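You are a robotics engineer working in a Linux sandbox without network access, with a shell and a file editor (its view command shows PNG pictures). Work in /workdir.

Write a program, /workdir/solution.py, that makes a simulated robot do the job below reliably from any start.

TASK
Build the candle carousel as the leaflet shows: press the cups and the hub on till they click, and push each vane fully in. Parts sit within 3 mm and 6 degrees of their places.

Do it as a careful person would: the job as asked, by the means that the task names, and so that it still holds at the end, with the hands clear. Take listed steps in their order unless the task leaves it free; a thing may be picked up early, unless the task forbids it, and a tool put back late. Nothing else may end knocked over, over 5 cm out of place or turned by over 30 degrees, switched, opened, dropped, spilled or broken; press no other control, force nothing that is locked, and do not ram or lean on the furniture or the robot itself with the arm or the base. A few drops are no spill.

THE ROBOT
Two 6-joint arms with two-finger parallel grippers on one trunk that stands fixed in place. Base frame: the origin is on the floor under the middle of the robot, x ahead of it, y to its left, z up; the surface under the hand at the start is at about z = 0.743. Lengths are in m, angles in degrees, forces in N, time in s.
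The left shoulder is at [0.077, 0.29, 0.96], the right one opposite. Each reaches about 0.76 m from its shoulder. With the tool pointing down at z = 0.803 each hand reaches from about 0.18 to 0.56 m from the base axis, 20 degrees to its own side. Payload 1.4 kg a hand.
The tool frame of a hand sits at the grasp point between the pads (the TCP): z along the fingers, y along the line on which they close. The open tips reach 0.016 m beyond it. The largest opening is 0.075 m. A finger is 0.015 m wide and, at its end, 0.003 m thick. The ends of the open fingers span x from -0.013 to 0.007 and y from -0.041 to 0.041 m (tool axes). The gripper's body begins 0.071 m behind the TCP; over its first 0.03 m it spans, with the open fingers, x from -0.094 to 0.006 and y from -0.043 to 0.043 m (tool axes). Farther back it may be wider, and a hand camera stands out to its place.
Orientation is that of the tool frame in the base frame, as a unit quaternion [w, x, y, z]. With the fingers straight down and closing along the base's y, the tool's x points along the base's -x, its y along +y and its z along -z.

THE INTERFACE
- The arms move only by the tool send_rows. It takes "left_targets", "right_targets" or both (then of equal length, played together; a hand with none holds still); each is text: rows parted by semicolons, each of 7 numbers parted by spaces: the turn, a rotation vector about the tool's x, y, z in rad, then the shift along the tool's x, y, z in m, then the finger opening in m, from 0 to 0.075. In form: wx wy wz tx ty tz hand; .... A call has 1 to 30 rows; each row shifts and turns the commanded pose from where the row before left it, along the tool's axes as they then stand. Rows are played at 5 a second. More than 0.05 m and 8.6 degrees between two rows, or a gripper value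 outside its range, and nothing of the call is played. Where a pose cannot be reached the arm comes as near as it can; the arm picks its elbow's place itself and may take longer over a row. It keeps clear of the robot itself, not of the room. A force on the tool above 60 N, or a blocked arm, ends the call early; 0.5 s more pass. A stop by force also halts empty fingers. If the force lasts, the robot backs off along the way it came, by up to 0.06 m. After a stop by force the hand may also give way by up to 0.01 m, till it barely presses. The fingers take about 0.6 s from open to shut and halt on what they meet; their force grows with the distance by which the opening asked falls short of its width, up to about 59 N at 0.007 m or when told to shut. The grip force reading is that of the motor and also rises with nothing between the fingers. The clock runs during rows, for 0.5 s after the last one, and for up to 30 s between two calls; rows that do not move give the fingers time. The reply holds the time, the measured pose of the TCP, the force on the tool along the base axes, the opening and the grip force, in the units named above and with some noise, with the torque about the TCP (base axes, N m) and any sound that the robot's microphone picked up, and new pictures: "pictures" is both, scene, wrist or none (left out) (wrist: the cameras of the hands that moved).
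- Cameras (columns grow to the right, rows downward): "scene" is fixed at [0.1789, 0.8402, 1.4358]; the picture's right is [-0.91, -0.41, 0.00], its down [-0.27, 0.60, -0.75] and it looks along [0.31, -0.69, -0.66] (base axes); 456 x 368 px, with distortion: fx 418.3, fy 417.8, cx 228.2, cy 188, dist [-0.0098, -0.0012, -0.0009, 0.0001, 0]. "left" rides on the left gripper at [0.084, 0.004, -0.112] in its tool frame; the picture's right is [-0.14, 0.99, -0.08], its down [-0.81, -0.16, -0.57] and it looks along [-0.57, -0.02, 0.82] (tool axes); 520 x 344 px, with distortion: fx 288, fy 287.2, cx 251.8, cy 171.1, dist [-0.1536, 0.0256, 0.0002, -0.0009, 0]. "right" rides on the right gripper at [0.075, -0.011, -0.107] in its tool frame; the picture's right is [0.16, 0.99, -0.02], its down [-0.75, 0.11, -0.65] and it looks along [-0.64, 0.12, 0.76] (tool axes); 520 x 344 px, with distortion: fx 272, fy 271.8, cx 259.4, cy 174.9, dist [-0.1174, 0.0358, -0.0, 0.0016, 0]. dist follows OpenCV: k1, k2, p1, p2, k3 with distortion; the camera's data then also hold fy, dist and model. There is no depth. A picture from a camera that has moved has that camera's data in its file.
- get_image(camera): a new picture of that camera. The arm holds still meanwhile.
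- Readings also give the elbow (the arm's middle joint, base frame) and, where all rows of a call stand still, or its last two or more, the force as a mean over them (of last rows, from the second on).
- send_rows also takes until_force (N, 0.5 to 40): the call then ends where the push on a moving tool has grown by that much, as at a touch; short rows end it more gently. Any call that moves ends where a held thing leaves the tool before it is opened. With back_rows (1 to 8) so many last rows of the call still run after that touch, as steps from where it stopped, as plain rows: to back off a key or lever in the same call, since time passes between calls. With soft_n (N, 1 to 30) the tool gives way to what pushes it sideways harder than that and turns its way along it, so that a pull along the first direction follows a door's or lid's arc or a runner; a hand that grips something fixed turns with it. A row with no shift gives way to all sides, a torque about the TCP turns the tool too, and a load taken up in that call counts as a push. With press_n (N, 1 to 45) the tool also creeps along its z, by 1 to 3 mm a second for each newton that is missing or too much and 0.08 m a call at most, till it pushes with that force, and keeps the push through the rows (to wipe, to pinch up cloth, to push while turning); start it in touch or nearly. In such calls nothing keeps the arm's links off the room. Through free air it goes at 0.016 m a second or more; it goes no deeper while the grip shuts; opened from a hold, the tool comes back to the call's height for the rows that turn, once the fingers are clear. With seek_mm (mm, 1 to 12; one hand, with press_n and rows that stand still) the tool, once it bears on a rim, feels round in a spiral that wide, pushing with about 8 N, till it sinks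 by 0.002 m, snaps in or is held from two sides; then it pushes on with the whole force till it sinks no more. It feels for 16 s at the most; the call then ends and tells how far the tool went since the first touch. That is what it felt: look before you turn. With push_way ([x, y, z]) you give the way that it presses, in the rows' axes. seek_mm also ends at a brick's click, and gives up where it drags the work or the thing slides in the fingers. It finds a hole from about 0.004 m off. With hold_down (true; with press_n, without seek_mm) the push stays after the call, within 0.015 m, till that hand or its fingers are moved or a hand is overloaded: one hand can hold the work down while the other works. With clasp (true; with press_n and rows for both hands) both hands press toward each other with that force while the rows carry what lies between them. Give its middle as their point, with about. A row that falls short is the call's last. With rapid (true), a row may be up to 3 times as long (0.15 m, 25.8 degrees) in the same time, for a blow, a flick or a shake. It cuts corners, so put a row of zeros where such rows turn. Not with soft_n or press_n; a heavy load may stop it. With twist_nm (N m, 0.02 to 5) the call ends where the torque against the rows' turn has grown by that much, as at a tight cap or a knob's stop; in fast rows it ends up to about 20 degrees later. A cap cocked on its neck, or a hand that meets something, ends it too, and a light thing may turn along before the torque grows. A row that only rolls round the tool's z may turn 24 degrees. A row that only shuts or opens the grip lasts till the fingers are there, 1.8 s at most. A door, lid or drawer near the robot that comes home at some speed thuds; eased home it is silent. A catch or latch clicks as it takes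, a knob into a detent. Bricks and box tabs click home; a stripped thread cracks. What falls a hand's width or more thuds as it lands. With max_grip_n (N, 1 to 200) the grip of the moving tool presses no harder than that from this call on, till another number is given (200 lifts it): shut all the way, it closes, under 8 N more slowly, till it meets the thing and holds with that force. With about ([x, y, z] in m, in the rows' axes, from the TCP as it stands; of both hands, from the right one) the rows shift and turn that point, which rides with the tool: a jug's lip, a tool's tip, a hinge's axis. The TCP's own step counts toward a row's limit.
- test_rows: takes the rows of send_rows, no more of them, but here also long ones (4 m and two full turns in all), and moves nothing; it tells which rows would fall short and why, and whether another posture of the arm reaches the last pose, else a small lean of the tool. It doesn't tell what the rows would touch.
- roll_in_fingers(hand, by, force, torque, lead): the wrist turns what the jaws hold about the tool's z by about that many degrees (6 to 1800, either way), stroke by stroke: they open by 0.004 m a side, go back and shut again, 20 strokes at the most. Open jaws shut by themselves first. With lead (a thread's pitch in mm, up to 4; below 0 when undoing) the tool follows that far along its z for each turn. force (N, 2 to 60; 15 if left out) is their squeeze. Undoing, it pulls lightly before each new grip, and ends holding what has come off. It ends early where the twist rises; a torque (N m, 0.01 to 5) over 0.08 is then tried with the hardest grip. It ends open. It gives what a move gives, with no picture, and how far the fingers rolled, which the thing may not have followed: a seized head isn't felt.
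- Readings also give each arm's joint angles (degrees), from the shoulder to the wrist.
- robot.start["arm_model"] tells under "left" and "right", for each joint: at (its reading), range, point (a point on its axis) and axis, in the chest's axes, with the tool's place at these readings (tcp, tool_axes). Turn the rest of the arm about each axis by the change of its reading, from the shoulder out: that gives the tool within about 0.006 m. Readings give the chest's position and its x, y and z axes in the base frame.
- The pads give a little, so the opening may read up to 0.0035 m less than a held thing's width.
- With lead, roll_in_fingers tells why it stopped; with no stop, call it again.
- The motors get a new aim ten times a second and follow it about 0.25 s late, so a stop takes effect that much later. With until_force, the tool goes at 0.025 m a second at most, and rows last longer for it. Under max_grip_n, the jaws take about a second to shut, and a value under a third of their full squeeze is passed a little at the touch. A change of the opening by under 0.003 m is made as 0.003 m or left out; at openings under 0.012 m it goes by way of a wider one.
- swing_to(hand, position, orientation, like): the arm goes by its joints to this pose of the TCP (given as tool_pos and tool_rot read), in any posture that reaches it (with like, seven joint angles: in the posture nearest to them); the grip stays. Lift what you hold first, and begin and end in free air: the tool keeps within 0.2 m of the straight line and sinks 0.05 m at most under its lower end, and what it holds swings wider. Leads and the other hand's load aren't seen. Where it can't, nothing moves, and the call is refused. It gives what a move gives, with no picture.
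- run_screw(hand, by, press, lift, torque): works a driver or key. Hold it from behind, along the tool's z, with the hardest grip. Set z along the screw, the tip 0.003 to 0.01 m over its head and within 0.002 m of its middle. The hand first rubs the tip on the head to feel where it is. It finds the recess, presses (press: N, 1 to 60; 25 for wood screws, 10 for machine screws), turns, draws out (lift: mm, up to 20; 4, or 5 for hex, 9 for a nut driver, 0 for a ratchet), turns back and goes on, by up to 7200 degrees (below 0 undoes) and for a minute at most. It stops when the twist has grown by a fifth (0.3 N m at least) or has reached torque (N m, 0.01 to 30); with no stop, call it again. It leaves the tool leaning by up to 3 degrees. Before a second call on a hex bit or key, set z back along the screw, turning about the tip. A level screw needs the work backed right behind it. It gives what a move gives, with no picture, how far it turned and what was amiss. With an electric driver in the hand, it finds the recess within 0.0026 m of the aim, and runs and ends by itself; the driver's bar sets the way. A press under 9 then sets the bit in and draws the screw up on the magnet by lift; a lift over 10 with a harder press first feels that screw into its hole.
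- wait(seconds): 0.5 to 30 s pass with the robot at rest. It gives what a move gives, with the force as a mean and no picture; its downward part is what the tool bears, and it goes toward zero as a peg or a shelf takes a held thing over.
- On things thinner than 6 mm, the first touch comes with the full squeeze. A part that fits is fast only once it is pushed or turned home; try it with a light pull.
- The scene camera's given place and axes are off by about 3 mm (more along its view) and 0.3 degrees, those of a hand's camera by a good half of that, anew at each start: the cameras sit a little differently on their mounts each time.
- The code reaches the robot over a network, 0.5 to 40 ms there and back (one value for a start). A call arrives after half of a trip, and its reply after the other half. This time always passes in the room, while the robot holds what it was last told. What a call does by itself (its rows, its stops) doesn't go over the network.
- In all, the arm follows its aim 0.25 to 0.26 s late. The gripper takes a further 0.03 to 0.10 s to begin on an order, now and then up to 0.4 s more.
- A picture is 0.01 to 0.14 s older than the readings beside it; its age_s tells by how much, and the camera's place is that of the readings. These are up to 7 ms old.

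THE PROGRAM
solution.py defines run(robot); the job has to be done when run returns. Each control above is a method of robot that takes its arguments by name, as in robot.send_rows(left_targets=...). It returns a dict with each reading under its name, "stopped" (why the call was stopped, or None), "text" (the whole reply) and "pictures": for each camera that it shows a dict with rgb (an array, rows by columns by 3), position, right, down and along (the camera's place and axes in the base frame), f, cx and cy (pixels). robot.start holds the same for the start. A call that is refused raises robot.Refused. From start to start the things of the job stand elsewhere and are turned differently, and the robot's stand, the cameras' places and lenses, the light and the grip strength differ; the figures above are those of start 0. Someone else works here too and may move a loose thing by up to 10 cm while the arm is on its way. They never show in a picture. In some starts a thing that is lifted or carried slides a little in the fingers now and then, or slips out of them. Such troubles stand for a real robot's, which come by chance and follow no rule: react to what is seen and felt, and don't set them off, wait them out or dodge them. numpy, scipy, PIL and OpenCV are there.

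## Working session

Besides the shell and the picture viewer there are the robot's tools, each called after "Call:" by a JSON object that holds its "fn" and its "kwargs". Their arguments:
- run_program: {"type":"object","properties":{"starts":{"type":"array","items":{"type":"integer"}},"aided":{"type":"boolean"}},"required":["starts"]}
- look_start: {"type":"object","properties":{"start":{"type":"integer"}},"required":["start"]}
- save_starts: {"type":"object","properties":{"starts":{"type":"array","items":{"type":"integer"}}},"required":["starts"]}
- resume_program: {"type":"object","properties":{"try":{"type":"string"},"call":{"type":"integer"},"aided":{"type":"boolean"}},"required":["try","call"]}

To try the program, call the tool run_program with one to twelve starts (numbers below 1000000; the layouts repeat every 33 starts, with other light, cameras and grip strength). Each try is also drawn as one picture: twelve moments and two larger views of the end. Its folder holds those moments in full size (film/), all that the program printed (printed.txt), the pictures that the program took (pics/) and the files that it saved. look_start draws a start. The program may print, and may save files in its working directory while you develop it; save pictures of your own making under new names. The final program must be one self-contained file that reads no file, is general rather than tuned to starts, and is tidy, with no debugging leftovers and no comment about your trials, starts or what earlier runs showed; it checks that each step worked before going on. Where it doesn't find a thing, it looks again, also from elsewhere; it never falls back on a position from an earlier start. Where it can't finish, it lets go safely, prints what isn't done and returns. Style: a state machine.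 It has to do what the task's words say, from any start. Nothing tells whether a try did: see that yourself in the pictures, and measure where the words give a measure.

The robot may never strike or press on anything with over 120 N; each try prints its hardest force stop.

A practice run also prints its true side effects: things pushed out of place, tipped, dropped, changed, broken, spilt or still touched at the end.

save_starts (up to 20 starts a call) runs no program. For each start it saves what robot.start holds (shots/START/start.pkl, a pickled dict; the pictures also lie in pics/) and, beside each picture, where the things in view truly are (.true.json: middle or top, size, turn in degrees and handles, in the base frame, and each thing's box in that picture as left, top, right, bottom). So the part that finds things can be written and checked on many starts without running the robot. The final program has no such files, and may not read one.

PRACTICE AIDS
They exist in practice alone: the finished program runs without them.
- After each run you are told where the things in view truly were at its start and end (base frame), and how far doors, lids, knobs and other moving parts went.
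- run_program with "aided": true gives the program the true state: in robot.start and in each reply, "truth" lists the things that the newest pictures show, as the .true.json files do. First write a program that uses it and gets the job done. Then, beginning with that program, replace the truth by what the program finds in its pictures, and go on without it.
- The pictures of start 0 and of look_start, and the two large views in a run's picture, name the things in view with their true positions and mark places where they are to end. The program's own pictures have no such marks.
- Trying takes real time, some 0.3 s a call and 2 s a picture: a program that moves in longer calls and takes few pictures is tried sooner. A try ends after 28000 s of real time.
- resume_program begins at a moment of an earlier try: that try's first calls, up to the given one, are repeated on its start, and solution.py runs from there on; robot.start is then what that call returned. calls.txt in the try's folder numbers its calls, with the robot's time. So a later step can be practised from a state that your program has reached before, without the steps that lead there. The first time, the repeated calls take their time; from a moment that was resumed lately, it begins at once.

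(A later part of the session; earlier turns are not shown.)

```bash
cd /workdir && cat src/d_arm.py src/e_plan.py
```

```text
# ---------------------------------------------------------------------------
# Driving the arms. Poses are true ones; only an arm's aim and read_tool are in the motors' terms.
# ---------------------------------------------------------------------------

STIFFNESS = np.array([80, 80, 80, 10, 10, 10])
FRICTION_LAG = np.array([0.15, 0.31, 0.16, 0.16, 0.19, 0.16]) * DEG
GIVE = 0.22 * MM
WIDE_OPEN = 0.075
PINCH = np.array([3, 0, 14]) * MM
HAND_PIECES = [Piece(corners / MM) for corners in (FINGER_TIP, FINGER_ROOT, PALM)]
FINGER_SKIN = np.r_[FINGER_TIP, HAND_PIECES[0].skin(5 * MM), HAND_PIECES[1].skin(9 * MM)]
LINK_BALLS = [(6, np.mgrid[-86:0:12, -36:37:12, -79:-78].reshape(3, -1).T * MM, 14),
              (6, np.linspace((-44, 0, -105), (-44, 0, -190), 6) * MM, 32), (6, [(-0.08, 0, -0.1)], 20),
              (3, np.linspace((74, 0, 45), (74, 0, 80), 3) * MM, 40), (3, np.linspace((0, 0, 0), (50, 0, 50), 3) * MM, 40),
              (2, np.linspace((0, 0, 45), (245, 0, 60), 9) * MM, 40)]


def hand_hides(tool, width, points, eye):
    points, eye = carry(inverse(tool), points), carry(inverse(tool), eye)
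    hidden = HAND_PIECES[2].hides(points, eye)
    for piece, way in itertools.product(HAND_PIECES[:2], (1, -1)):
        hidden |= piece.hides(points * (1, way, 1) - EY * width / 2, eye * (1, way, 1) - EY * width / 2)
    return hidden


def line(start, goal, step):
    count = int(max(length(goal[:3, 3] - start[:3, 3]), 0.15 * length(rotvec_of(goal @ inverse(start)))) / step) + 1
    return np.array([between(start, goal, k / count) for k in range(count + 1)])


def strokes(size, count, turning):
    """Shifts to and fro in the xy plane, which turn by an angle each row and grow to this size."""
    steps = np.arange(count)
    return ring(turning * steps, np.interp(steps, (0, count - 5, count - 1), (0.25, 1, 0)) * size * np.sin(0.8 * steps))


class Setback(Exception):
    """A step did not work; the scene has to be looked at anew."""


class Arm:
    def __init__(self, robot, side, arms):
        self.robot, self.side, self.arms = robot, side, arms
        self.calibration = Calibration(side)
        self.angles, self.play, self.trim = None, np.zeros(6), np.zeros(6)
        self._note(robot.start)
        self.aim, self.adrift, self.opening = self.read_tool, True, WIDE_OPEN
        self.held, self.hold, self.claims = None, None, []
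        self.sounds = ""
        picture = robot.start["pictures"][side]
        self.lens = carry(inverse(self.read_tool), picture["position"])

    @property
    def other(self):
        return next(arm for arm in self.arms if arm is not self)

    @property
    def tool(self):
        return self.calibration.correction(self.angles, self.play) @ self.read_tool

    @property
    def posture(self):
        return self.calibration.posture(self.tool)[0]

    def bearing(self, place):
        return heading(place - shoulder(self.side))

    def reaches(self, poses, margin=2 * DEG):
        return self.calibration.posture(np.asarray(poses))[1] > margin

    def balls(self, width):
        """Balls that cover the arm: the link, centre and radius of each."""
        camera = self.lens + (0.006, 0, -0.012)
        groups = [(6, (FINGER_SKIN + EY * width / 2) * (1, way, 1), 0.5) for way in (1, -1)]
        groups += [(6, [camera], 20), (6, np.linspace((-0.015, 0, -0.125), camera, 10), 12)] + LINK_BALLS
        return [np.concatenate(column) for column in zip(*[
            (np.full(len(centres), link), centres, np.full(len(centres), radius * MM)) for link, centres, radius in groups])]

    def balls_at(self, posture):
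        links, centres, radii = self.balls(self.width)
        frames = self.calibration.frames(posture)[links]
        return np.einsum("nij,nj->ni", frames[:, :3, :3], centres) + frames[:, :3, 3], radii

    def hides(self, points, eye):
        if length(carry(self.tool, self.lens) - eye) < 0.02:
            return np.zeros(len(points), bool)
        return hand_hides(self.tool, self.width, points, eye)

    def _note(self, reply):
        w, x, y, z = reply[self.side + "_tool_rot"]
        self.read_tool = pose(reply[self.side + "_tool_pos"], Rotation.from_quat([x, y, z, w]).as_rotvec())
        before, self.angles = self.angles, posture_for(self.side, self.read_tool)[0]
        if before is not None:
            self.play = np.clip(self.play + (self.angles - before) / (0.135 * DEG), -1, 1)
        self.width = reply[self.side + "_gripper_width"]
        self.force = np.array(reply.get(self.side + "_mean force", reply[self.side + "_contact_force"]))

    def _call(self, name, **arguments):
        try:
            reply = getattr(self.robot, name)(**arguments)
        except self.robot.Refused as refusal:
            self.adrift = self.other.adrift = True
            raise Setback(f"{name} was refused: {refusal}") from refusal
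        for arm in self.arms:
            arm._note(reply)
            if arm.held:
                arm.held.pose = arm.tool @ arm.hold
        self.sounds += " ".join(str(value) for key, value in reply.items() if key == "heard")
        return reply

    def relax(self):
        """Aim at the place where the tool is. This makes the aim known again after a stop, unless the robot refuses it."""
        self.aim = self.read_tool
        x, y, z, w = Rotation.from_matrix(self.aim[:3, :3]).as_quat()
        with contextlib.suppress(Setback):
            self._call("swing_to", hand=self.side, position=self.aim[:3, 3].tolist(), orientation=[w, x, y, z])
            self.adrift = False

    def _rows(self, postures):
        if self.adrift:
            self.relax()
        rows = []
        for goal in tool_at(self.side, postures):
            start, step = self.aim, inverse(self.aim) @ goal
            count = int(max(length(step[:3, 3]) / 0.048, length(rotvec_of(step)) / (8.3 * DEG))) + 1
            for k in range(count):
                step = inverse(self.aim) @ between(start, goal, (k + 1) / count)
                row = np.r_[rotvec_of(step), step[:3, 3], self.opening].round(4)
                self.aim = self.aim @ pose(row[3:6], row[:3])
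                rows.append(" ".join(f"{value:.4f}" for value in row))
        return rows

    def drive(self, *postures, **options):
        """Play a list of motor postures, one a row. A second list is played by the other arm meanwhile."""
        rows = {arm.side: arm._rows(each) for arm, each in zip((self, self.other), postures)}
        for first in range(0, len(rows[self.side]), 30):
            reply = self._call("send_rows", **{side + "_targets": "; ".join(rows[side][first:first + 30]) for side in rows}, **options)
            trouble = reply["stopped"] or next((key for key in reply if "out of reach" in key), None)
            if trouble:
                self.adrift = self.other.adrift = True
                raise Setback(trouble)

    def stay(self, rows, **options):
        if self.adrift:
            self.relax()
        self.drive([posture_for(self.side, self.aim)[0]] * rows, **options)

    def leads(self, postures, force=np.zeros(3)):
        """Motor postures for true ones; each joint is led by what its friction and a push with this force take."""
        ways = np.clip(np.diff(postures, axis=0, prepend=[self.posture]) / (0.18 * DEG), -1, 1)
        motors = [self.calibration.motor_angles(posture, way) for posture, way in zip(postures, ways)]
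        return motors + FRICTION_LAG * ways + self.trim + self.bend(postures, force)

    def follow(self, postures, force=np.zeros(3)):
        self.drive(self.leads(postures, force))

    def glide(self, goal, step=12 * MM):
        """Move the tool on a straight line."""
        self.follow(self.calibration.posture(line(self.tool, goal, step)[1:])[0])

    def settle(self, goal, within=1.0 * MM, tries=7):
        """Bring the fingertips, or the end of what they hold, to the goal more closely than friction lets one move do."""
        point = self.hold[:3, 3] if self.held else PINCH
        for attempt in range(tries):
            self.glide(goal)
            if length(carry(self.tool, point) - carry(goal, point)) < within + 0.15 * MM * attempt:
                return
            self.trim = np.clip(self.trim + 0.3 * (self.calibration.posture(goal)[0] - self.posture), -DEG, DEG)

    def bend(self, posture, force=-EZ):
        """How far beyond their places the joints must aim for the fingertips to push with this force."""
        frames = link_frames(self.side, posture)
        levers = (frames[..., 6:, :, :] @ pose(PINCH))[..., :3, 3] - frames[..., :6, :3, 3]
        return np.cross(joint_axes(frames), levers) @ force / STIFFNESS

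    def rub(self, at, force, shifts):
        """Keep up a light push while the tool is drawn aside by one shift a row."""
        self.follow(self.calibration.posture(pose(shifts) @ at)[0], force)

    def lasting_push(self, posture):
        """The force with which the arm can go on pushing down without counting as blocked."""
        ahead = inverse(tool_at(self.side, posture)) @ tool_at(self.side, posture + 35 * self.bend(posture))
        angle = Rotation.from_matrix(ahead[..., :3, :3]).magnitude()
        return 35 / np.maximum(length(ahead[..., :3, 3]) / 0.195, angle / (37 * DEG))

    def push(self, at, forces, rocking=0.0):
        """Push down with one force a row, while a torque of the given size circles to work the part in."""
        posture = self.calibration.posture(at)[0]
        torques = ring(0.8 * np.arange(len(forces)), rocking) @ joint_axes(link_frames(self.side, posture)).T
        self.drive(self.calibration.motor_angles(posture, self.play) + np.outer(forces, self.bend(posture)) + torques / STIFFNESS)

    def ease(self):
        """Take the load off the tool without moving it."""
        for _ in range(2):
            self.drive([self.angles] * 2)

    def fingers(self, opening):
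        self.opening = float(np.clip(opening, 0, WIDE_OPEN))
        self.stay(4)

    def shut(self, squeeze):
        self.opening = 0.0
        self.stay(8, max_grip_n=squeeze)

    def spread(self):
        """Empty fingers open wide with the next move, out of the camera's way."""
        self.opening = self.opening if self.held else WIDE_OPEN

    def look(self):
        self.stay(1)
        return View(self.robot.get_image(camera=self.side)["pictures"][self.side], self)


# ---------------------------------------------------------------------------
# Finding free ways for an arm.
# ---------------------------------------------------------------------------

BODY_SECTIONS = [((-1, -1), (0.125, 0.95)), ((-1, 0.74), (0.175, 0.86))]
ARM_GAP = 22 * MM
ROOMY = 25 * MM


class NoWay(Setback):
    """An arm found no free way, and has not moved."""


class Space:
    """The room that one arm has, with given finger width and load, among things and the other arm."""

    def __init__(self, arm, floor, cruise, parts, clutter, other_postures):
        self.arm, self.floor, self.cruise, self.parts = arm, floor, cruise, parts
        things = np.concatenate([clutter] + [part.skin() for part in parts])
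        voxels = np.floor(things / (7 * MM)) @ (1, 1e3, 1e6)
        self.fine, self.coarse = (cKDTree(cloud, balanced_tree=False) for cloud in (things, things[np.unique(voxels, return_index=True)[1]]))
        centres, radii = map(np.concatenate, zip(*map(arm.other.balls_at, other_postures)))
        self.other = [(cKDTree(centres[radii == radius]), radius + ARM_GAP) for radius in set(radii)]
        self.other_box = centres.min(0) - 0.13, centres.max(0) + 0.13
        self.load(max(arm.width, arm.opening), arm.held, arm.hold)

    def load(self, width, part=None, hold=None):
        self.links, self.centres, self.radii = self.arm.balls(width)
        if part:
            skin = carry(hold, SKINS[part.kind][::len(SKINS[part.kind]) // 250] * part.scale)
            self.links, self.radii = np.r_[self.links, [6] * len(skin)], np.r_[self.radii, [0] * len(skin)]
            self.centres = np.r_[self.centres, skin]
        return self

    def _spread(self, postures):
        """Where the balls are, and how far their centres are from the robot's trunk and the arm's own upper half."""
        links = self.arm.calibration.frames(postures)
        centres = np.empty((len(links), len(self.links), 3))
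        for link in np.unique(self.links):
            mine = self.links == link
            centres[:, mine] = self.centres[mine] @ links[:, link, :3, :3].transpose(0, 2, 1) + links[:, None, link, :3, 3]
        upper = (centres - links[:, None, 1, :3, 3]) @ links[:, 1, :3, :3]
        upper[..., 2] -= np.clip(upper[..., 2], 0, LINKS[1, 2])
        own = [length(upper) - 55 * MM] + [length(centres[..., ::2] - centres[..., ::2].clip(*box)) for box in BODY_SECTIONS]
        return centres, np.where(self.links == 6, np.min(own, 0), np.inf)

    def allows(self, aims):
        """Whether the motors may be aimed at these postures."""
        return joint_margin(aims).min() > 0 and (self._spread(aims)[1] > self.radii).all()

    def gaps(self, postures, enough=ROOMY):
        """How far the arm is from touching anything in each posture, as far as that is less than enough."""
        centres, own = self._spread(postures)
        gaps = np.minimum(centres[..., 2] - self.floor, own)
        thin, close = np.broadcast_to(self.radii < 5 * MM, gaps.shape), (centres == centres.clip(*self.other_box)).all(2)
        checks = [(self.fine, 0, thin, MM), (self.coarse, MM, ~thin, 0.04)] + [(*cloud, close, 0.04) for cloud in self.other]
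        for tree, extra, chosen, largest in checks:
            if chosen.any():
                gaps[chosen] = np.minimum(gaps[chosen], tree.query(centres[chosen], distance_upper_bound=enough + extra + largest)[0] - extra)
        return np.minimum((gaps - self.radii).min(1), enough)

    def gap(self, *poses, enough=ROOMY):
        postures, margins = self.arm.calibration.posture(np.array(poses))
        return self.gaps(postures, enough).min() if margins.min() > 2 * DEG else -1.0

    def hidden(self, points, tool):
        """The share of the points that parts hide from the hand's camera."""
        return np.any([part.hides(points, carry(tool, self.arm.lens)) for part in self.parts], 0).mean()

    def lowness(self, postures):
        """How far the hand or its load is below the height at which it should travel."""
        tools, mine = self.arm.calibration.frames(postures)[:, 6, 2], self.links == 6
        return np.maximum(self.cruise - tools[:, 3] - (tools[:, :3] @ self.centres[mine].T - self.radii[mine]).min(1), 0)

    def above(self, tool, height):
        """A pose of the tool that is up to this much higher, with a free straight way to it."""
        inward, need = unit((shoulder(self.arm.side) - tool[:3, 3]) * (1, 1, 0)), min(self.gap(tool) - MM, 5 * MM)
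        for share, back in itertools.product((1, 0.6, 0.3), (0, 0.4, 0.8)):
            higher = nudged(tool, share * height * (EZ + back * inward))
            if self.arm.reaches(higher) and self.gap(*line(tool, higher, 0.012)[1:]) > need:
                return higher
        return tool

    def route(self, start, goal):
        """Postures, one a row, that lead from start to goal; near both, the way may be as narrow and low as it is there."""
        def distance(a, b):
            return length((a - b) * (0.45, 0.45, 0.35, 0.22, 0.17, 0.12))

        def steps(a, b, stride):
            return np.linspace(a, b, int(distance(a, b) / stride) + 2)[1:]

        def free(a, b):
            postures = steps(a, b, 0.015)
            away = np.c_[distance(postures, start), distance(postures, goal)]
            need = np.minimum((end_gaps + 0.12 * care * away).min(1), ROOMY * care) - 2 * MM
            batches = np.array_split(random.permutation(len(postures)), len(postures) // 8 + 1)
            return ((self.lowness(postures) < np.maximum(end_lows - (care - 0.6) * away, 0).max(1) + 0.02).all()
                    and all((self.gaps(postures[batch]) > need[batch]).all() for batch in batches))

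        end_gaps, end_lows, care = self.gaps([start, goal]), self.lowness([start, goal]), 1.0
        random = np.random.default_rng(0)
        trees, way = [[[start]], [[goal]]], [start, goal] if free(start, goal) else None
        for n in range(0 if way else 1500):
            care = max(1 - n / 1000, 0.35)
            mine, theirs = trees[n % 2], trees[1 - n % 2]
            lure = start + (goal - start) * random.random()
            lure[1:3] += ((-10 * DEG, 0) - lure[1:3]) * random.random()
            lure = np.clip(lure + random.normal(0, min(5 + n / 10, 30) * DEG, 6), JOINT_LOW + 8 * DEG, JOINT_HIGH - 8 * DEG)
            branch = mine[distance(np.array([branch[-1] for branch in mine]), lure).argmin()]
            via = steps(branch[-1], lure, random.uniform(0.03, 0.2))[0]
            if abs(via[1:4].sum() - 60 * DEG) < 90 * DEG and via[2] > -60 * DEG and free(branch[-1], via):
                mine.append(branch + [via])
                rest = theirs[distance(np.array([branch[-1] for branch in theirs]), via).argmin()]
                if free(via, rest[-1]):
                    way = (mine[-1] + rest[::-1])[::-1 if n % 2 else 1]
                    break
        if way is None:
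            raise NoWay(f"no free way for the {self.arm.side} arm")
        for i in range(len(way) - 2, 0, -1):
            if free(way[i - 1], way[i + 1]):
                del way[i]
        return np.concatenate([steps(a, b, 0.03) for a, b in zip(way, way[1:])])
```

```bash
cd /workdir && cat src/f_find.py src/g_bench.py
```

```text
# ---------------------------------------------------------------------------
# Finding parts: pictures are laid onto levels above the table, where only
# the colours and edges that truly lie at that height agree between them.
# ---------------------------------------------------------------------------

CELL = 2 * MM
RAIL_HEIGHT = 14 * MM
RAILS = np.array([23, 83]) * MM


class Overview:
    def __init__(self, views, low=(0.14, -0.66), high=(0.86, 0.74)):
        self.views, self.low = views, np.array(low)
        self.coarse = np.ceil((np.array(high) - low) / (4 * CELL)).astype(int)
        self.levels = {}

    def level(self, height):
        """Edges (their direction doubled, as complex numbers) at a height, and how red, green and brassy it is there."""
        if height not in self.levels:
            cells = (np.moveaxis(np.indices(self.coarse), 0, -1) * 4 + 1.5) * CELL + self.low
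            points = np.dstack([cells, np.full(self.coarse, height)])
            sums, total = 0, 0.3
            for view in self.views:
                near = np.minimum(0.4 / length(points - view.eye), 1) ** 3 * unit(view.eye - points)[..., 2]
                sight = cv2.resize(np.dstack([view.project(points), near]).astype(np.float32), None, fx=4, fy=4)
                colour = sample(view.colour, sight[..., :2])
                weight = sight[..., 2] * (sample(view.free, sight[..., :2]) > 7)
                down, across = np.gradient(colour, axis=(0, 1))
                edges = ((down + 1j * across) ** 2).sum(2)
                sums = sums + weight * np.array([edges / (abs(edges) + 60), np.clip(redness(colour) / 0.15 - 2.2, 0, 1),
                                                 np.clip(greenness(colour) / 0.1 - 0.5, 0, 1), np.clip(yellowness(colour) / 0.12 - 1, 0, 1)])
                total = total + weight
            self.levels[height] = sums / total
        return self.levels[height][0], *self.levels[height][1:].real

    def outline_votes(self, corners, height, blur=0.6):
        """How well a flat outline lies on edges, for each place of its origin."""
        half = int(length(corners).max() / CELL + 3 * blur) + 2
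        kernel = np.zeros((2 * half + 1,) * 2, complex)
        for a, b in zip(corners, np.roll(corners, -1, 0)):
            cells = np.round(half - np.linspace(a, b, 100)[:, :2] / CELL).astype(int)
            np.add.at(kernel, tuple(cells.T), -np.exp(-2j * heading(b - a)) * length(b - a))
        kernel = ndimage.gaussian_filter(kernel / abs(kernel).sum(), blur)
        return signal.fftconvolve(self.level(height)[0], kernel, "same").real

    def guesses(self, kind, floor, scale, lying=False):
        """Places at which a part of this kind may stand or lie at this height, the likeliest first."""
        def circle(radius, height, blur=0.6):
            return self.outline_votes(turned((radius, 0)) * MM * scale, floor + height * MM * scale, blur)

        def colour(channel, *heights):
            votes = [ndimage.gaussian_filter(self.level(floor + height * MM * scale)[channel], 2.5) for height in heights]
            return np.min(votes, 0)

        yaws = None
        if kind == "vane":
            outline = np.array([(x, y, 0) for x, y in (TAB + BLADE)[::2] + (TAB + BLADE)[::-2]]) * MM * scale
            turns = np.arange(0, 360, 5) * DEG
            votes = np.array([self.outline_votes(carry(turn(EZ, a), outline), floor + 4 * MM, 0.9) for a in turns], np.float32)
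            votes, yaws, floor = votes.max(0), turns[votes.argmax(0)], floor + 2 * MM
        elif lying:
            votes = {"cup": lambda: circle(16, 14, 1.2) * colour(3, 14) * 1.5,
                     "candle": lambda: ndimage.gaussian_filter(colour(1, 9), 7) * 2,
                     "fir": lambda: ndimage.gaussian_filter(colour(2, 12), 4),
                     "hub": lambda: colour(1, 36)}[kind]()
        else:
            votes = {"foot": lambda: np.max([circle(radius, 14, 1.5) for radius in range(102, 124, 3)], 0),
                     "cup": lambda: (circle(18, 14) + circle(10, 28)) * colour(3, 14) / 2,
                     "spindle": lambda: circle(62, 8),
                     "candle": lambda: colour(1, 14, 28, 42),
                     "fir": lambda: colour(2, 28, 42),
                     "hub": lambda: colour(1, 42) - 0.5 * colour(1, 8)}[kind]()
        peaks = np.argwhere((votes == ndimage.maximum_filter(votes, 15)) & (votes > 0.08))
        return [pose([*(self.low + peak * CELL), floor], EZ * (0 if yaws is None else yaws[tuple(peak)]))
                for peak in peaks[np.argsort(-votes[tuple(peaks.T)])]]


def find_turn(part, views, others=()):
    """Turn the foot, spindle or hub about its axis so that its studs, pegs or faces lie as the pictures show."""
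    if part.kind == "hub":
        tries = [Part("hub", part.pose @ turn(EZ, a * DEG), part.scale) for a in (0, 15, 30, -15)]
        scores = [fit({hub: freedoms((2, 2, 1), (0, 0, 5))}, views, others)[0] for hub in tries]
        part.pose = tries[np.argmax(scores)].pose
    elif part.kind in ("foot", "spindle"):
        pins = (STUDS if part.kind == "foot" else PEGS) + (0, 0, 4)
        turns = np.arange(-180 / len(pins), 180 / len(pins)) * DEG
        points = part.point([carry(turn(EZ, a), pins * MM) for a in turns]).reshape(-1, 3)
        votes = np.zeros(len(turns))
        for view in views:
            pixels = view.project(points)
            seen = sample(view.free, pixels) > 5
            for other in others:
                seen &= ~other.hides(points, view.eye)
            brass = np.where(seen, yellowness(sample(view.colour, pixels)), 1.0).reshape(len(turns), -1).T.ravel()
            brass = ndimage.white_tophat(brass, 15 if part.kind == "foot" else 25, mode="wrap")
            votes += (np.minimum(brass, 0.2).reshape(len(pins), -1).T * seen.reshape(len(turns), -1)).sum(1)
        part.pose = part.pose @ turn(EZ, turns[ndimage.gaussian_filter1d(votes, 1.5, mode="wrap").argmax()])


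def likeness(kind, at, scale, views, others=()):
    """How well the pictures show a part of this kind in about this pose, from 0 to 1."""
    return fit({Part(kind, at, scale): freedoms((1, 1, 1), (1, 1, 1))}, views, others)[0]


def turn_by_rider(part, seat, views, others):
    """Turn the part so that the seat comes under the rider that shows best on its circle. Tells whether one showed."""
    radius = length((seat.pose[:3, 3] - part.place)[:2])
    circle = part.pose @ turn(EZ, np.arange(0, 2 * np.pi, 12 * MM / radius)) @ inverse(part.pose) @ seat.pose
    riders = [Part(seat.kind, at, part.scale) for at in circle]
    scores = [fit({rider: freedoms((1, 4, 1), axes=rider.pose[:3, :3])}, views, others)[0] for rider in riders]
    if max(scores) > 0.42:
        angle = heading(riders[np.argmax(scores)].place - part.place) - heading(seat.pose[:3, 3] - part.place)
        part.pose = part.pose @ turn(EZ, wrap(angle, 2 * np.pi / FITTINGS[seat.kind].count))
    return max(scores) > 0.42


def follow_turn(part, views, others):
    """Find the turn of a part that carries others; their places tell its like sides apart."""
    others = [other for other in others if other not in part.family()]
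    seats = [seat for seat in part.seats if len(FITTINGS[seat.kind].places) > 1]
    taken = np.array([seat.part is not None for seat in seats])
    if part.kind == "hub" or not taken.any() or not turn_by_rider(part, seats[0], views, [part, *others]):
        find_turn(part, views, others)
    if 0 < taken.sum() < len(seats):
        shown = np.array([likeness(seat.kind, seat.pose, part.scale, views, [part, *others]) for seat in seats])
        merits = [np.roll(taken, k) @ np.maximum(shown, 0.3) + 0.15 * (k == 0) for k in range(len(seats))]
        part.pose = part.pose @ turn(EZ, np.argmax(merits) * 2 * np.pi / len(seats))


def nearest_views(views, place, count=7):
    seeing = [view for view in views if sample(view.free, view.project(place + ring([0, 2, 4], 0.01))).max() > 8]
    return sorted(seeing, key=lambda view: length(view.eye - place))[:count]


def overlap(part, others):
    tree = cKDTree(part.skin()[::5, :2])
    return any((tree.query(other.skin()[::9, :2], distance_upper_bound=3 * MM)[0] < 1).mean() > 0.3
               or (cKDTree(other.skin()[::3, :2]).query(part.middle()[:2])[0] < 4 * MM) for other in others)


def find_standing(kind, count, overview, floor, scale, known):
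    """Up to count parts of a kind that stand at this height, apart from the known things."""
    found = []
    doubt = freedoms((6, 6, 7), growth=0.04) if scale is None else freedoms((2, 2, 1.5), (0, 0, 2 * (kind == "vane")))
    guesses = (Part(kind, at, scale or 1.0) for at in overview.guesses(kind, floor, scale or 1.0))
    for part in itertools.islice((part for part in guesses if not overlap(part, known)), count + 4):
        views = nearest_views(overview.views, part.middle())
        if kind != "hub":
            fit({part: doubt}, views, known)
        find_turn(part, views, known)
        found.append((fit({part: freedoms((1, 1, 1), (0, 0, 2), 0.01 * (scale is None))}, views, known)[0], part))
    chosen = []
    for score, part in sorted(found, key=lambda pair: -pair[0]):
        if score > 0.42 and len(chosen) < count and not overlap(part, chosen):
            chosen.append(part)
    return chosen


def find_strayed(kind, overview, floor, scale, known, seats):
    """Where a part may have come to rest, in any of its ways, on the table, on other things or in a seat; the likeliest first."""
    def apart(part, others):
        return all(length((other.middle() - part.middle())[:2]) > 16 * MM for other in others if other.kind == kind)

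    def score(part, count, *doubts):
        views = nearest_views(overview.views, part.middle(), count)
        shares = [fit({part: freedoms([doubt] * 3, [2 * doubt] * 3)}, views, known)[0] for doubt in doubts]
        return shares[-1] * (len(views) > 1 and apart(part, known))

    tries = [Part(kind, nudged(seat.pose, out * seat.outward), scale) for seat in seats for out in (0, 10 * MM)]
    for height, tilt in itertools.product(floor + np.array([0, 16, 32]) * MM, RESTING_TILTS[kind]):
        rest = resting_pose(kind, tilt * DEG, scale) if tilt else np.eye(4)
        places = (at for at in overview.guesses(kind, height, scale, tilt > 0) if apart(Part(kind, at @ rest, scale), known))
        yaws = np.arange(0, 360, 30) if tilt % 180 else (0, 20, 40) if kind == "hub" else (0,)
        tries += [Part(kind, at @ turn(EZ, yaw * DEG) @ rest, scale) for at in itertools.islice(places, 4) for yaw in yaws]
    tries.sort(key=lambda part: -score(part, 3, 4))
    found = []
    for share, part in sorted(((score(part, 6, 3, 1), part) for part in tries[:10]), key=lambda pair: -pair[0]):
        if share > 0.42 and apart(part, found):
            if tilt_of(part.pose) < 6 * DEG:
                part.pose = pose(part.middle(), EZ * heading(part.pose[:3, 0])) @ pose(-SKINS[kind].mean(0) * scale)
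            found.append(part)
    return found


def follow_creep(vane, views, others):
    """Find how far a fitted vane has crept out of its slot; it droops the more, the farther. Tells how well it shows."""
    seat, across = vane.seat, np.cross(EZ, vane.seat.outward)
    tries = [Part("vane", nudged(seat.pose, out * MM * seat.outward, across / (23 - out)), vane.scale) for out in (0, 4, 8, 12)]
    others = [other for other in others if other is not vane]
    shares = [fit({trial: freedoms((2.5, 1, 1), (2, 2, 2), axes=seat.pose[:3, :3])}, views, others)[0] for trial in tries]
    vane.pose = tries[np.argmax(shares)].pose
    return max(shares)


# ---------------------------------------------------------------------------
# The bench: what is known of the scene, and moving and looking in it.
# ---------------------------------------------------------------------------

REST = np.array([20, -12, 10, 65, 0, 0]) * DEG
TOUR = np.array([(-30, -25, 35, 40, -10, 30), (-35, 5, 5, 70, -5, -10), (-45, 25, -5, 65, 10, 20), (-50, 30, -20, 76, 35, -70),
                 (-35, 5, 20, 65, 20, -70), (-30, -15, 20, 70, 25, -70), (0, -20, 30, 70, -35, -75), (0, 5, 0, 70, -10, 10),
                 (-5, 0, 20, 75, 30, 35), (10, -20, 15, 75, 0, 55), (25, -20, 30, 65, -20, 75), (50, 10, 0, 70, -35, 50),
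                 (40, 0, 5, 76, -25, -15), (30, -10, 45, 20, 10, -45)]) * DEG
GAZE = unit(np.array([-0.33, 0, 0.94]))
USUAL_TABLE = 0.743
TRAVEL_HEIGHT = 0.11


def mirrored(arm, posture):
    return posture * np.where(np.array(JOINT_AXES) == 1, 1, SIDES[arm.side])


def grid(low, high, step):
    return combinations(*(np.arange(a, b + step / 2, step) for a, b in zip(low, high))).T


class Bench:
    def __init__(self, robot):
        self.arms = []
        self.arms += [Arm(robot, side, self.arms) for side in SIDES]
        self.foot, self.parts, self.clutter = None, [], np.zeros((1, 3))
        self.table, self.scale = USUAL_TABLE, None
        self.unseen_height = 0.09
        self.borders, self.rails = None, None
        self.random = np.random.default_rng(0)

    def all(self, kind):
        return [part for part in self.parts if part.kind == kind]

    def loose(self, *kinds):
        return [part for part in self.parts if part.kind in kinds and not part.seat]

    def astray(self):
        return [part for part in self.parts if part.missed > 1]

    def besides(self, part):
        return [thing for thing in self.parts + self.arms if thing is not part]

    def free_seats(self, kind):
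        return [seat for part in self.foot.family() for seat in part.seats if seat.kind == kind and not seat.part]

    def undone(self):
        """How many parts of each kind are still to be fitted, in the leaflet's order."""
        counts = {kind: fitting.count - len(self.all(kind)) + len(self.loose(kind)) for kind, fitting in FITTINGS.items()}
        return {kind: count for kind, count in counts.items() if count}

    def resting(self, without=()):
        return [part for part in self.parts if part not in without and all(part is not arm.held for arm in self.arms)]

    def points(self, without=()):
        return np.concatenate([self.clutter] + [part.skin() for part in self.resting(without)])

    def inside(self, places):
        """How far the places lie within the patch of table over which the kit was spread."""
        return -(places[..., :2] @ self.borders[:, :2].T + self.borders[:, 2]).max(-1)

    def space(self, arm, without=(), alone=False):
        return Space(arm, self.table + self.unseen_height - 3 * MM, self.table + TRAVEL_HEIGHT, self.resting(without),
                     self.clutter, [mirrored(arm.other, REST)] if alone else [arm.other.posture, *arm.other.claims])

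    def go(self, arm, posture):
        arm.trim = np.zeros(6)
        arm.follow(self.space(arm).route(arm.posture, posture))

    def move(self, arm, goal):
        if not arm.reaches(goal, 0):
            raise Setback("a pose is out of reach")
        self.go(arm, arm.calibration.posture(goal)[0])

    def rise(self, arm, height):
        arm.glide(self.space(arm).above(arm.tool, height))

    def rest(self, arm):
        if abs(arm.posture - mirrored(arm, REST)).max() > 3 * DEG:
            self.go(arm, mirrored(arm, REST))

    def showing(self, part, views):
        """Those of the views in which the part should be well seen."""
        return [view for view in views if length(part.middle() - view.eye) < 0.6 and len(outline_of(part, view, self.besides(part))[0]) >= 25]

    def likeness(self, part, views):
        return likeness(part.kind, part.pose, part.scale, views, self.besides(part))

    def look(self, arm):
        """A view from where the arm is. Counts for each loose part how many views in a row have failed to show it."""
        view = arm.look()
        for part in self.resting():
            if not part.seat and self.showing(part, [view]):
                part.missed = part.missed + 1 if self.likeness(part, [view]) < 0.25 else 0
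        return view

    def viewpoints(self, arm, points, apart_from, distance, slope):
        """Poses of the hand for seeing the points from another side than the given views do, the best first."""
        target = points.mean(0)
        yaws, pitches, extras = combinations(np.arange(-90, 91, 15) * DEG, np.arange(0, 61, 10) * DEG, (0, 0.04, 0.09, 0.16, 0.25, 0.36))
        poses = hand_pose(target, arm.bearing(target) + yaws, pitches) @ pose(-arm.lens - np.outer(distance + extras, GAZE))
        sights = poses[:, :3, :3] @ GAZE
        costs = 4 * extras + 0.6 * abs(np.arcsin(-sights[:, 2]) - slope) + 0.05 * abs(yaws)
        costs += np.max([(sights @ unit(target - view.eye)) ** 2 for view in apart_from] or [0], 0)
        space, queue = self.space(arm), sorted((costs[number], number, False) for number in np.flatnonzero(arm.reaches(poses, 4 * DEG)))
        while queue:
            cost, number, checked = heapq.heappop(queue)
            if checked:
                yield poses[number]
            elif space.gap(poses[number]) > 20 * MM:
                hidden = [thing.hides(points, carry(poses[number], arm.lens)) for thing in self.parts + [arm.other]]
                heapq.heappush(queue, (cost + 2 * np.any(hidden, 0).mean(), number, True))

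    def look_at(self, arm, points, apart_from=(), distance=0.25, slope=50 * DEG):
        """A list with a view of the points, or an empty one if the arm can get none."""
        for at in itertools.islice(self.viewpoints(arm, np.atleast_2d(points), apart_from, distance, slope), 0, 30, 10):
            try:
                self.move(arm, at)
            except NoWay:
                continue
            return [self.look(arm)]
        return []

    def tour(self, wander):
        """Views of the whole table from many postures of both arms."""
        views = []
        for arm in self.arms:
            self.rest(arm.other)
            arm.spread()
            for posture in TOUR[::int(SIDES[arm.side])]:
                posture = mirrored(arm, posture) + wander * self.random.uniform(-1, 1, 6) * (1, 0, 0, 0.5, 1, 2)
                if not self.parts or self.space(arm).gaps([posture])[0] > 20 * MM:
                    self.go(arm, posture)
                    views.append(arm.look())
        return views

    def get_bearings(self, overview):
        """Calibrate the arms, find the foot, which tells the table's height and the kit's size, and then the other parts."""
        marks, misfit = calibrate(overview.views, [arm.calibration for arm in self.arms])
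        for self.foot in find_standing("foot", 1, overview, self.table, None, []) if misfit < 2 else ():
            self.parts, self.table, self.scale = [self.foot], self.foot.place[2], self.foot.scale
            for kind in ("spindle", "candle", "fir", "hub", "vane", "cup"):
                floor = self.table + RAIL_HEIGHT * self.scale * (kind == "vane")
                self.parts += find_standing(kind, FITTINGS[kind].count, overview, floor, self.scale, self.parts)
            self.map_surroundings(marks)

    def find_foot(self, overview):
        """Find the foot again, with all that it carries, if it has been moved. Tells whether its place is known."""
        if self.foot in self.astray():
            for found in find_standing("foot", 1, overview, self.table, self.scale, self.resting(self.foot.family())):
                self.foot.pose, self.foot.missed = nudged(self.foot.pose, found.place - self.foot.place), 0
                for part in self.foot.family():
                    follow_turn(part, nearest_views(overview.views, part.place, 4), self.parts)
        return self.foot not in self.astray()

    def nearest_arms(self, place):
        return sorted(self.arms, key=lambda arm: length(place - shoulder(arm.side)) + bool(arm.held))

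    def look_around(self, arm, place, distance, slopes):
        views = []
        self.rest(arm.other)
        arm.spread()
        for slope in slopes:
            views += self.look_at(arm, place, views, distance, slope * DEG)
        return views

    def trace(self, kind, overview):
        """Add a part that has strayed, if the overview and then closer looks show one. Tells whether they did."""
        scene = self.table, self.scale, self.resting(), self.free_seats(kind)
        for guess in find_strayed(kind, overview, *scene)[:2]:
            place = guess.middle()
            views = self.look_around(self.nearest_arms(place)[0], place, 0.2, (65, 40, 40)) + nearest_views(overview.views, place, 3)
            for part in find_strayed(kind, Overview(views, place[:2] - 0.13, place[:2] + 0.13), *scene):
                self.parts.append(part)
                self.note_seat(part, views)
                return True
        return False

    def note_seat(self, part, views):
        """Count a part as fitted if the views show it in a seat."""
        for seat in self.free_seats(part.kind):
            if length(part.place - seat.pose[:3, 3]) < 25 * MM and not FITTINGS[part.kind].clicks:
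                fit({seat.base: freedoms((4, 4, 1), (0, 0, 3))}, views, self.besides(seat.base))
                if length(part.place - seat.pose[:3, 3]) < (14 if part.kind == "vane" else 5) * MM:
                    part.seat, seat.part = seat, part
                    return

    def map_surroundings(self, marks):
        """Note the patch of table in use, the vanes' ribbed rest, and the marks seen on other things."""
        kit = np.concatenate([part.skin()[::3] for part in self.parts])
        self.borders = ConvexHull(kit[:, :2]).equations
        marks = marks[(marks[:, 2] > self.table) & (cKDTree(kit[:, :2]).query(marks[:, :2])[0] > 20 * MM)]
        marks = marks[(cKDTree(marks).query(marks, 3)[0][:, 2] < 40 * MM) & (self.inside(marks) < 0) & (marks[:, 0] > 0.2)]
        clouds = [self.clutter, marks]
        vanes = self.all("vane")
        if vanes:
            frame = pose(self.table * EZ, EZ * heading(np.mean([vane.pose[:3, 0] for vane in vanes], 0)))
            tabs = carry(inverse(frame), [vane.place for vane in vanes])[:, :2]
            low, high = tabs.min(0) - (0.01, 0.04), tabs.max(0) + (0.1 * self.scale + 0.015, 0.04)
            ribs = itertools.product(np.add.outer(tabs[:, 0], RAILS * self.scale).ravel(), np.arange(low[1], high[1], 3 * MM))
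            clouds += [carry(frame, grid([*low, MM], [*high, MM], 10 * MM)), carry(frame, [(x, y, RAIL_HEIGHT) for x, y in ribs])]
            self.rails = frame, tabs[:, 1].min(), tabs[:, 1].max()
        self.clutter = np.concatenate(clouds)

    def confirm(self, part, views, doubt):
        """Refine the part's pose, and make sure that the newest view shows it there."""
        tilt, small = 2 * (tilt_of(part.pose) > 10 * DEG), part.kind in ("cup", "candle", "fir")
        fit({part: freedoms((doubt, doubt, 1.5), (tilt, tilt, max(tilt, 0.7 * doubt * (not small))), 0.025 * small)}, views, self.besides(part))
        part.scale = self.scale
        newest = self.showing(part, views)[-1:]
        if newest and self.likeness(part, newest) < 0.33:
            self.miss(part)
        self.check()

    def miss(self, part):
        (self.foot if part.seat else part).missed = 2

    def unseat(self, part):
        part.seat.part = part.seat = None
        self.miss(part)

    def check(self):
        for part in self.astray():
            raise Setback(f"a {part.kind} is not where it was")
```

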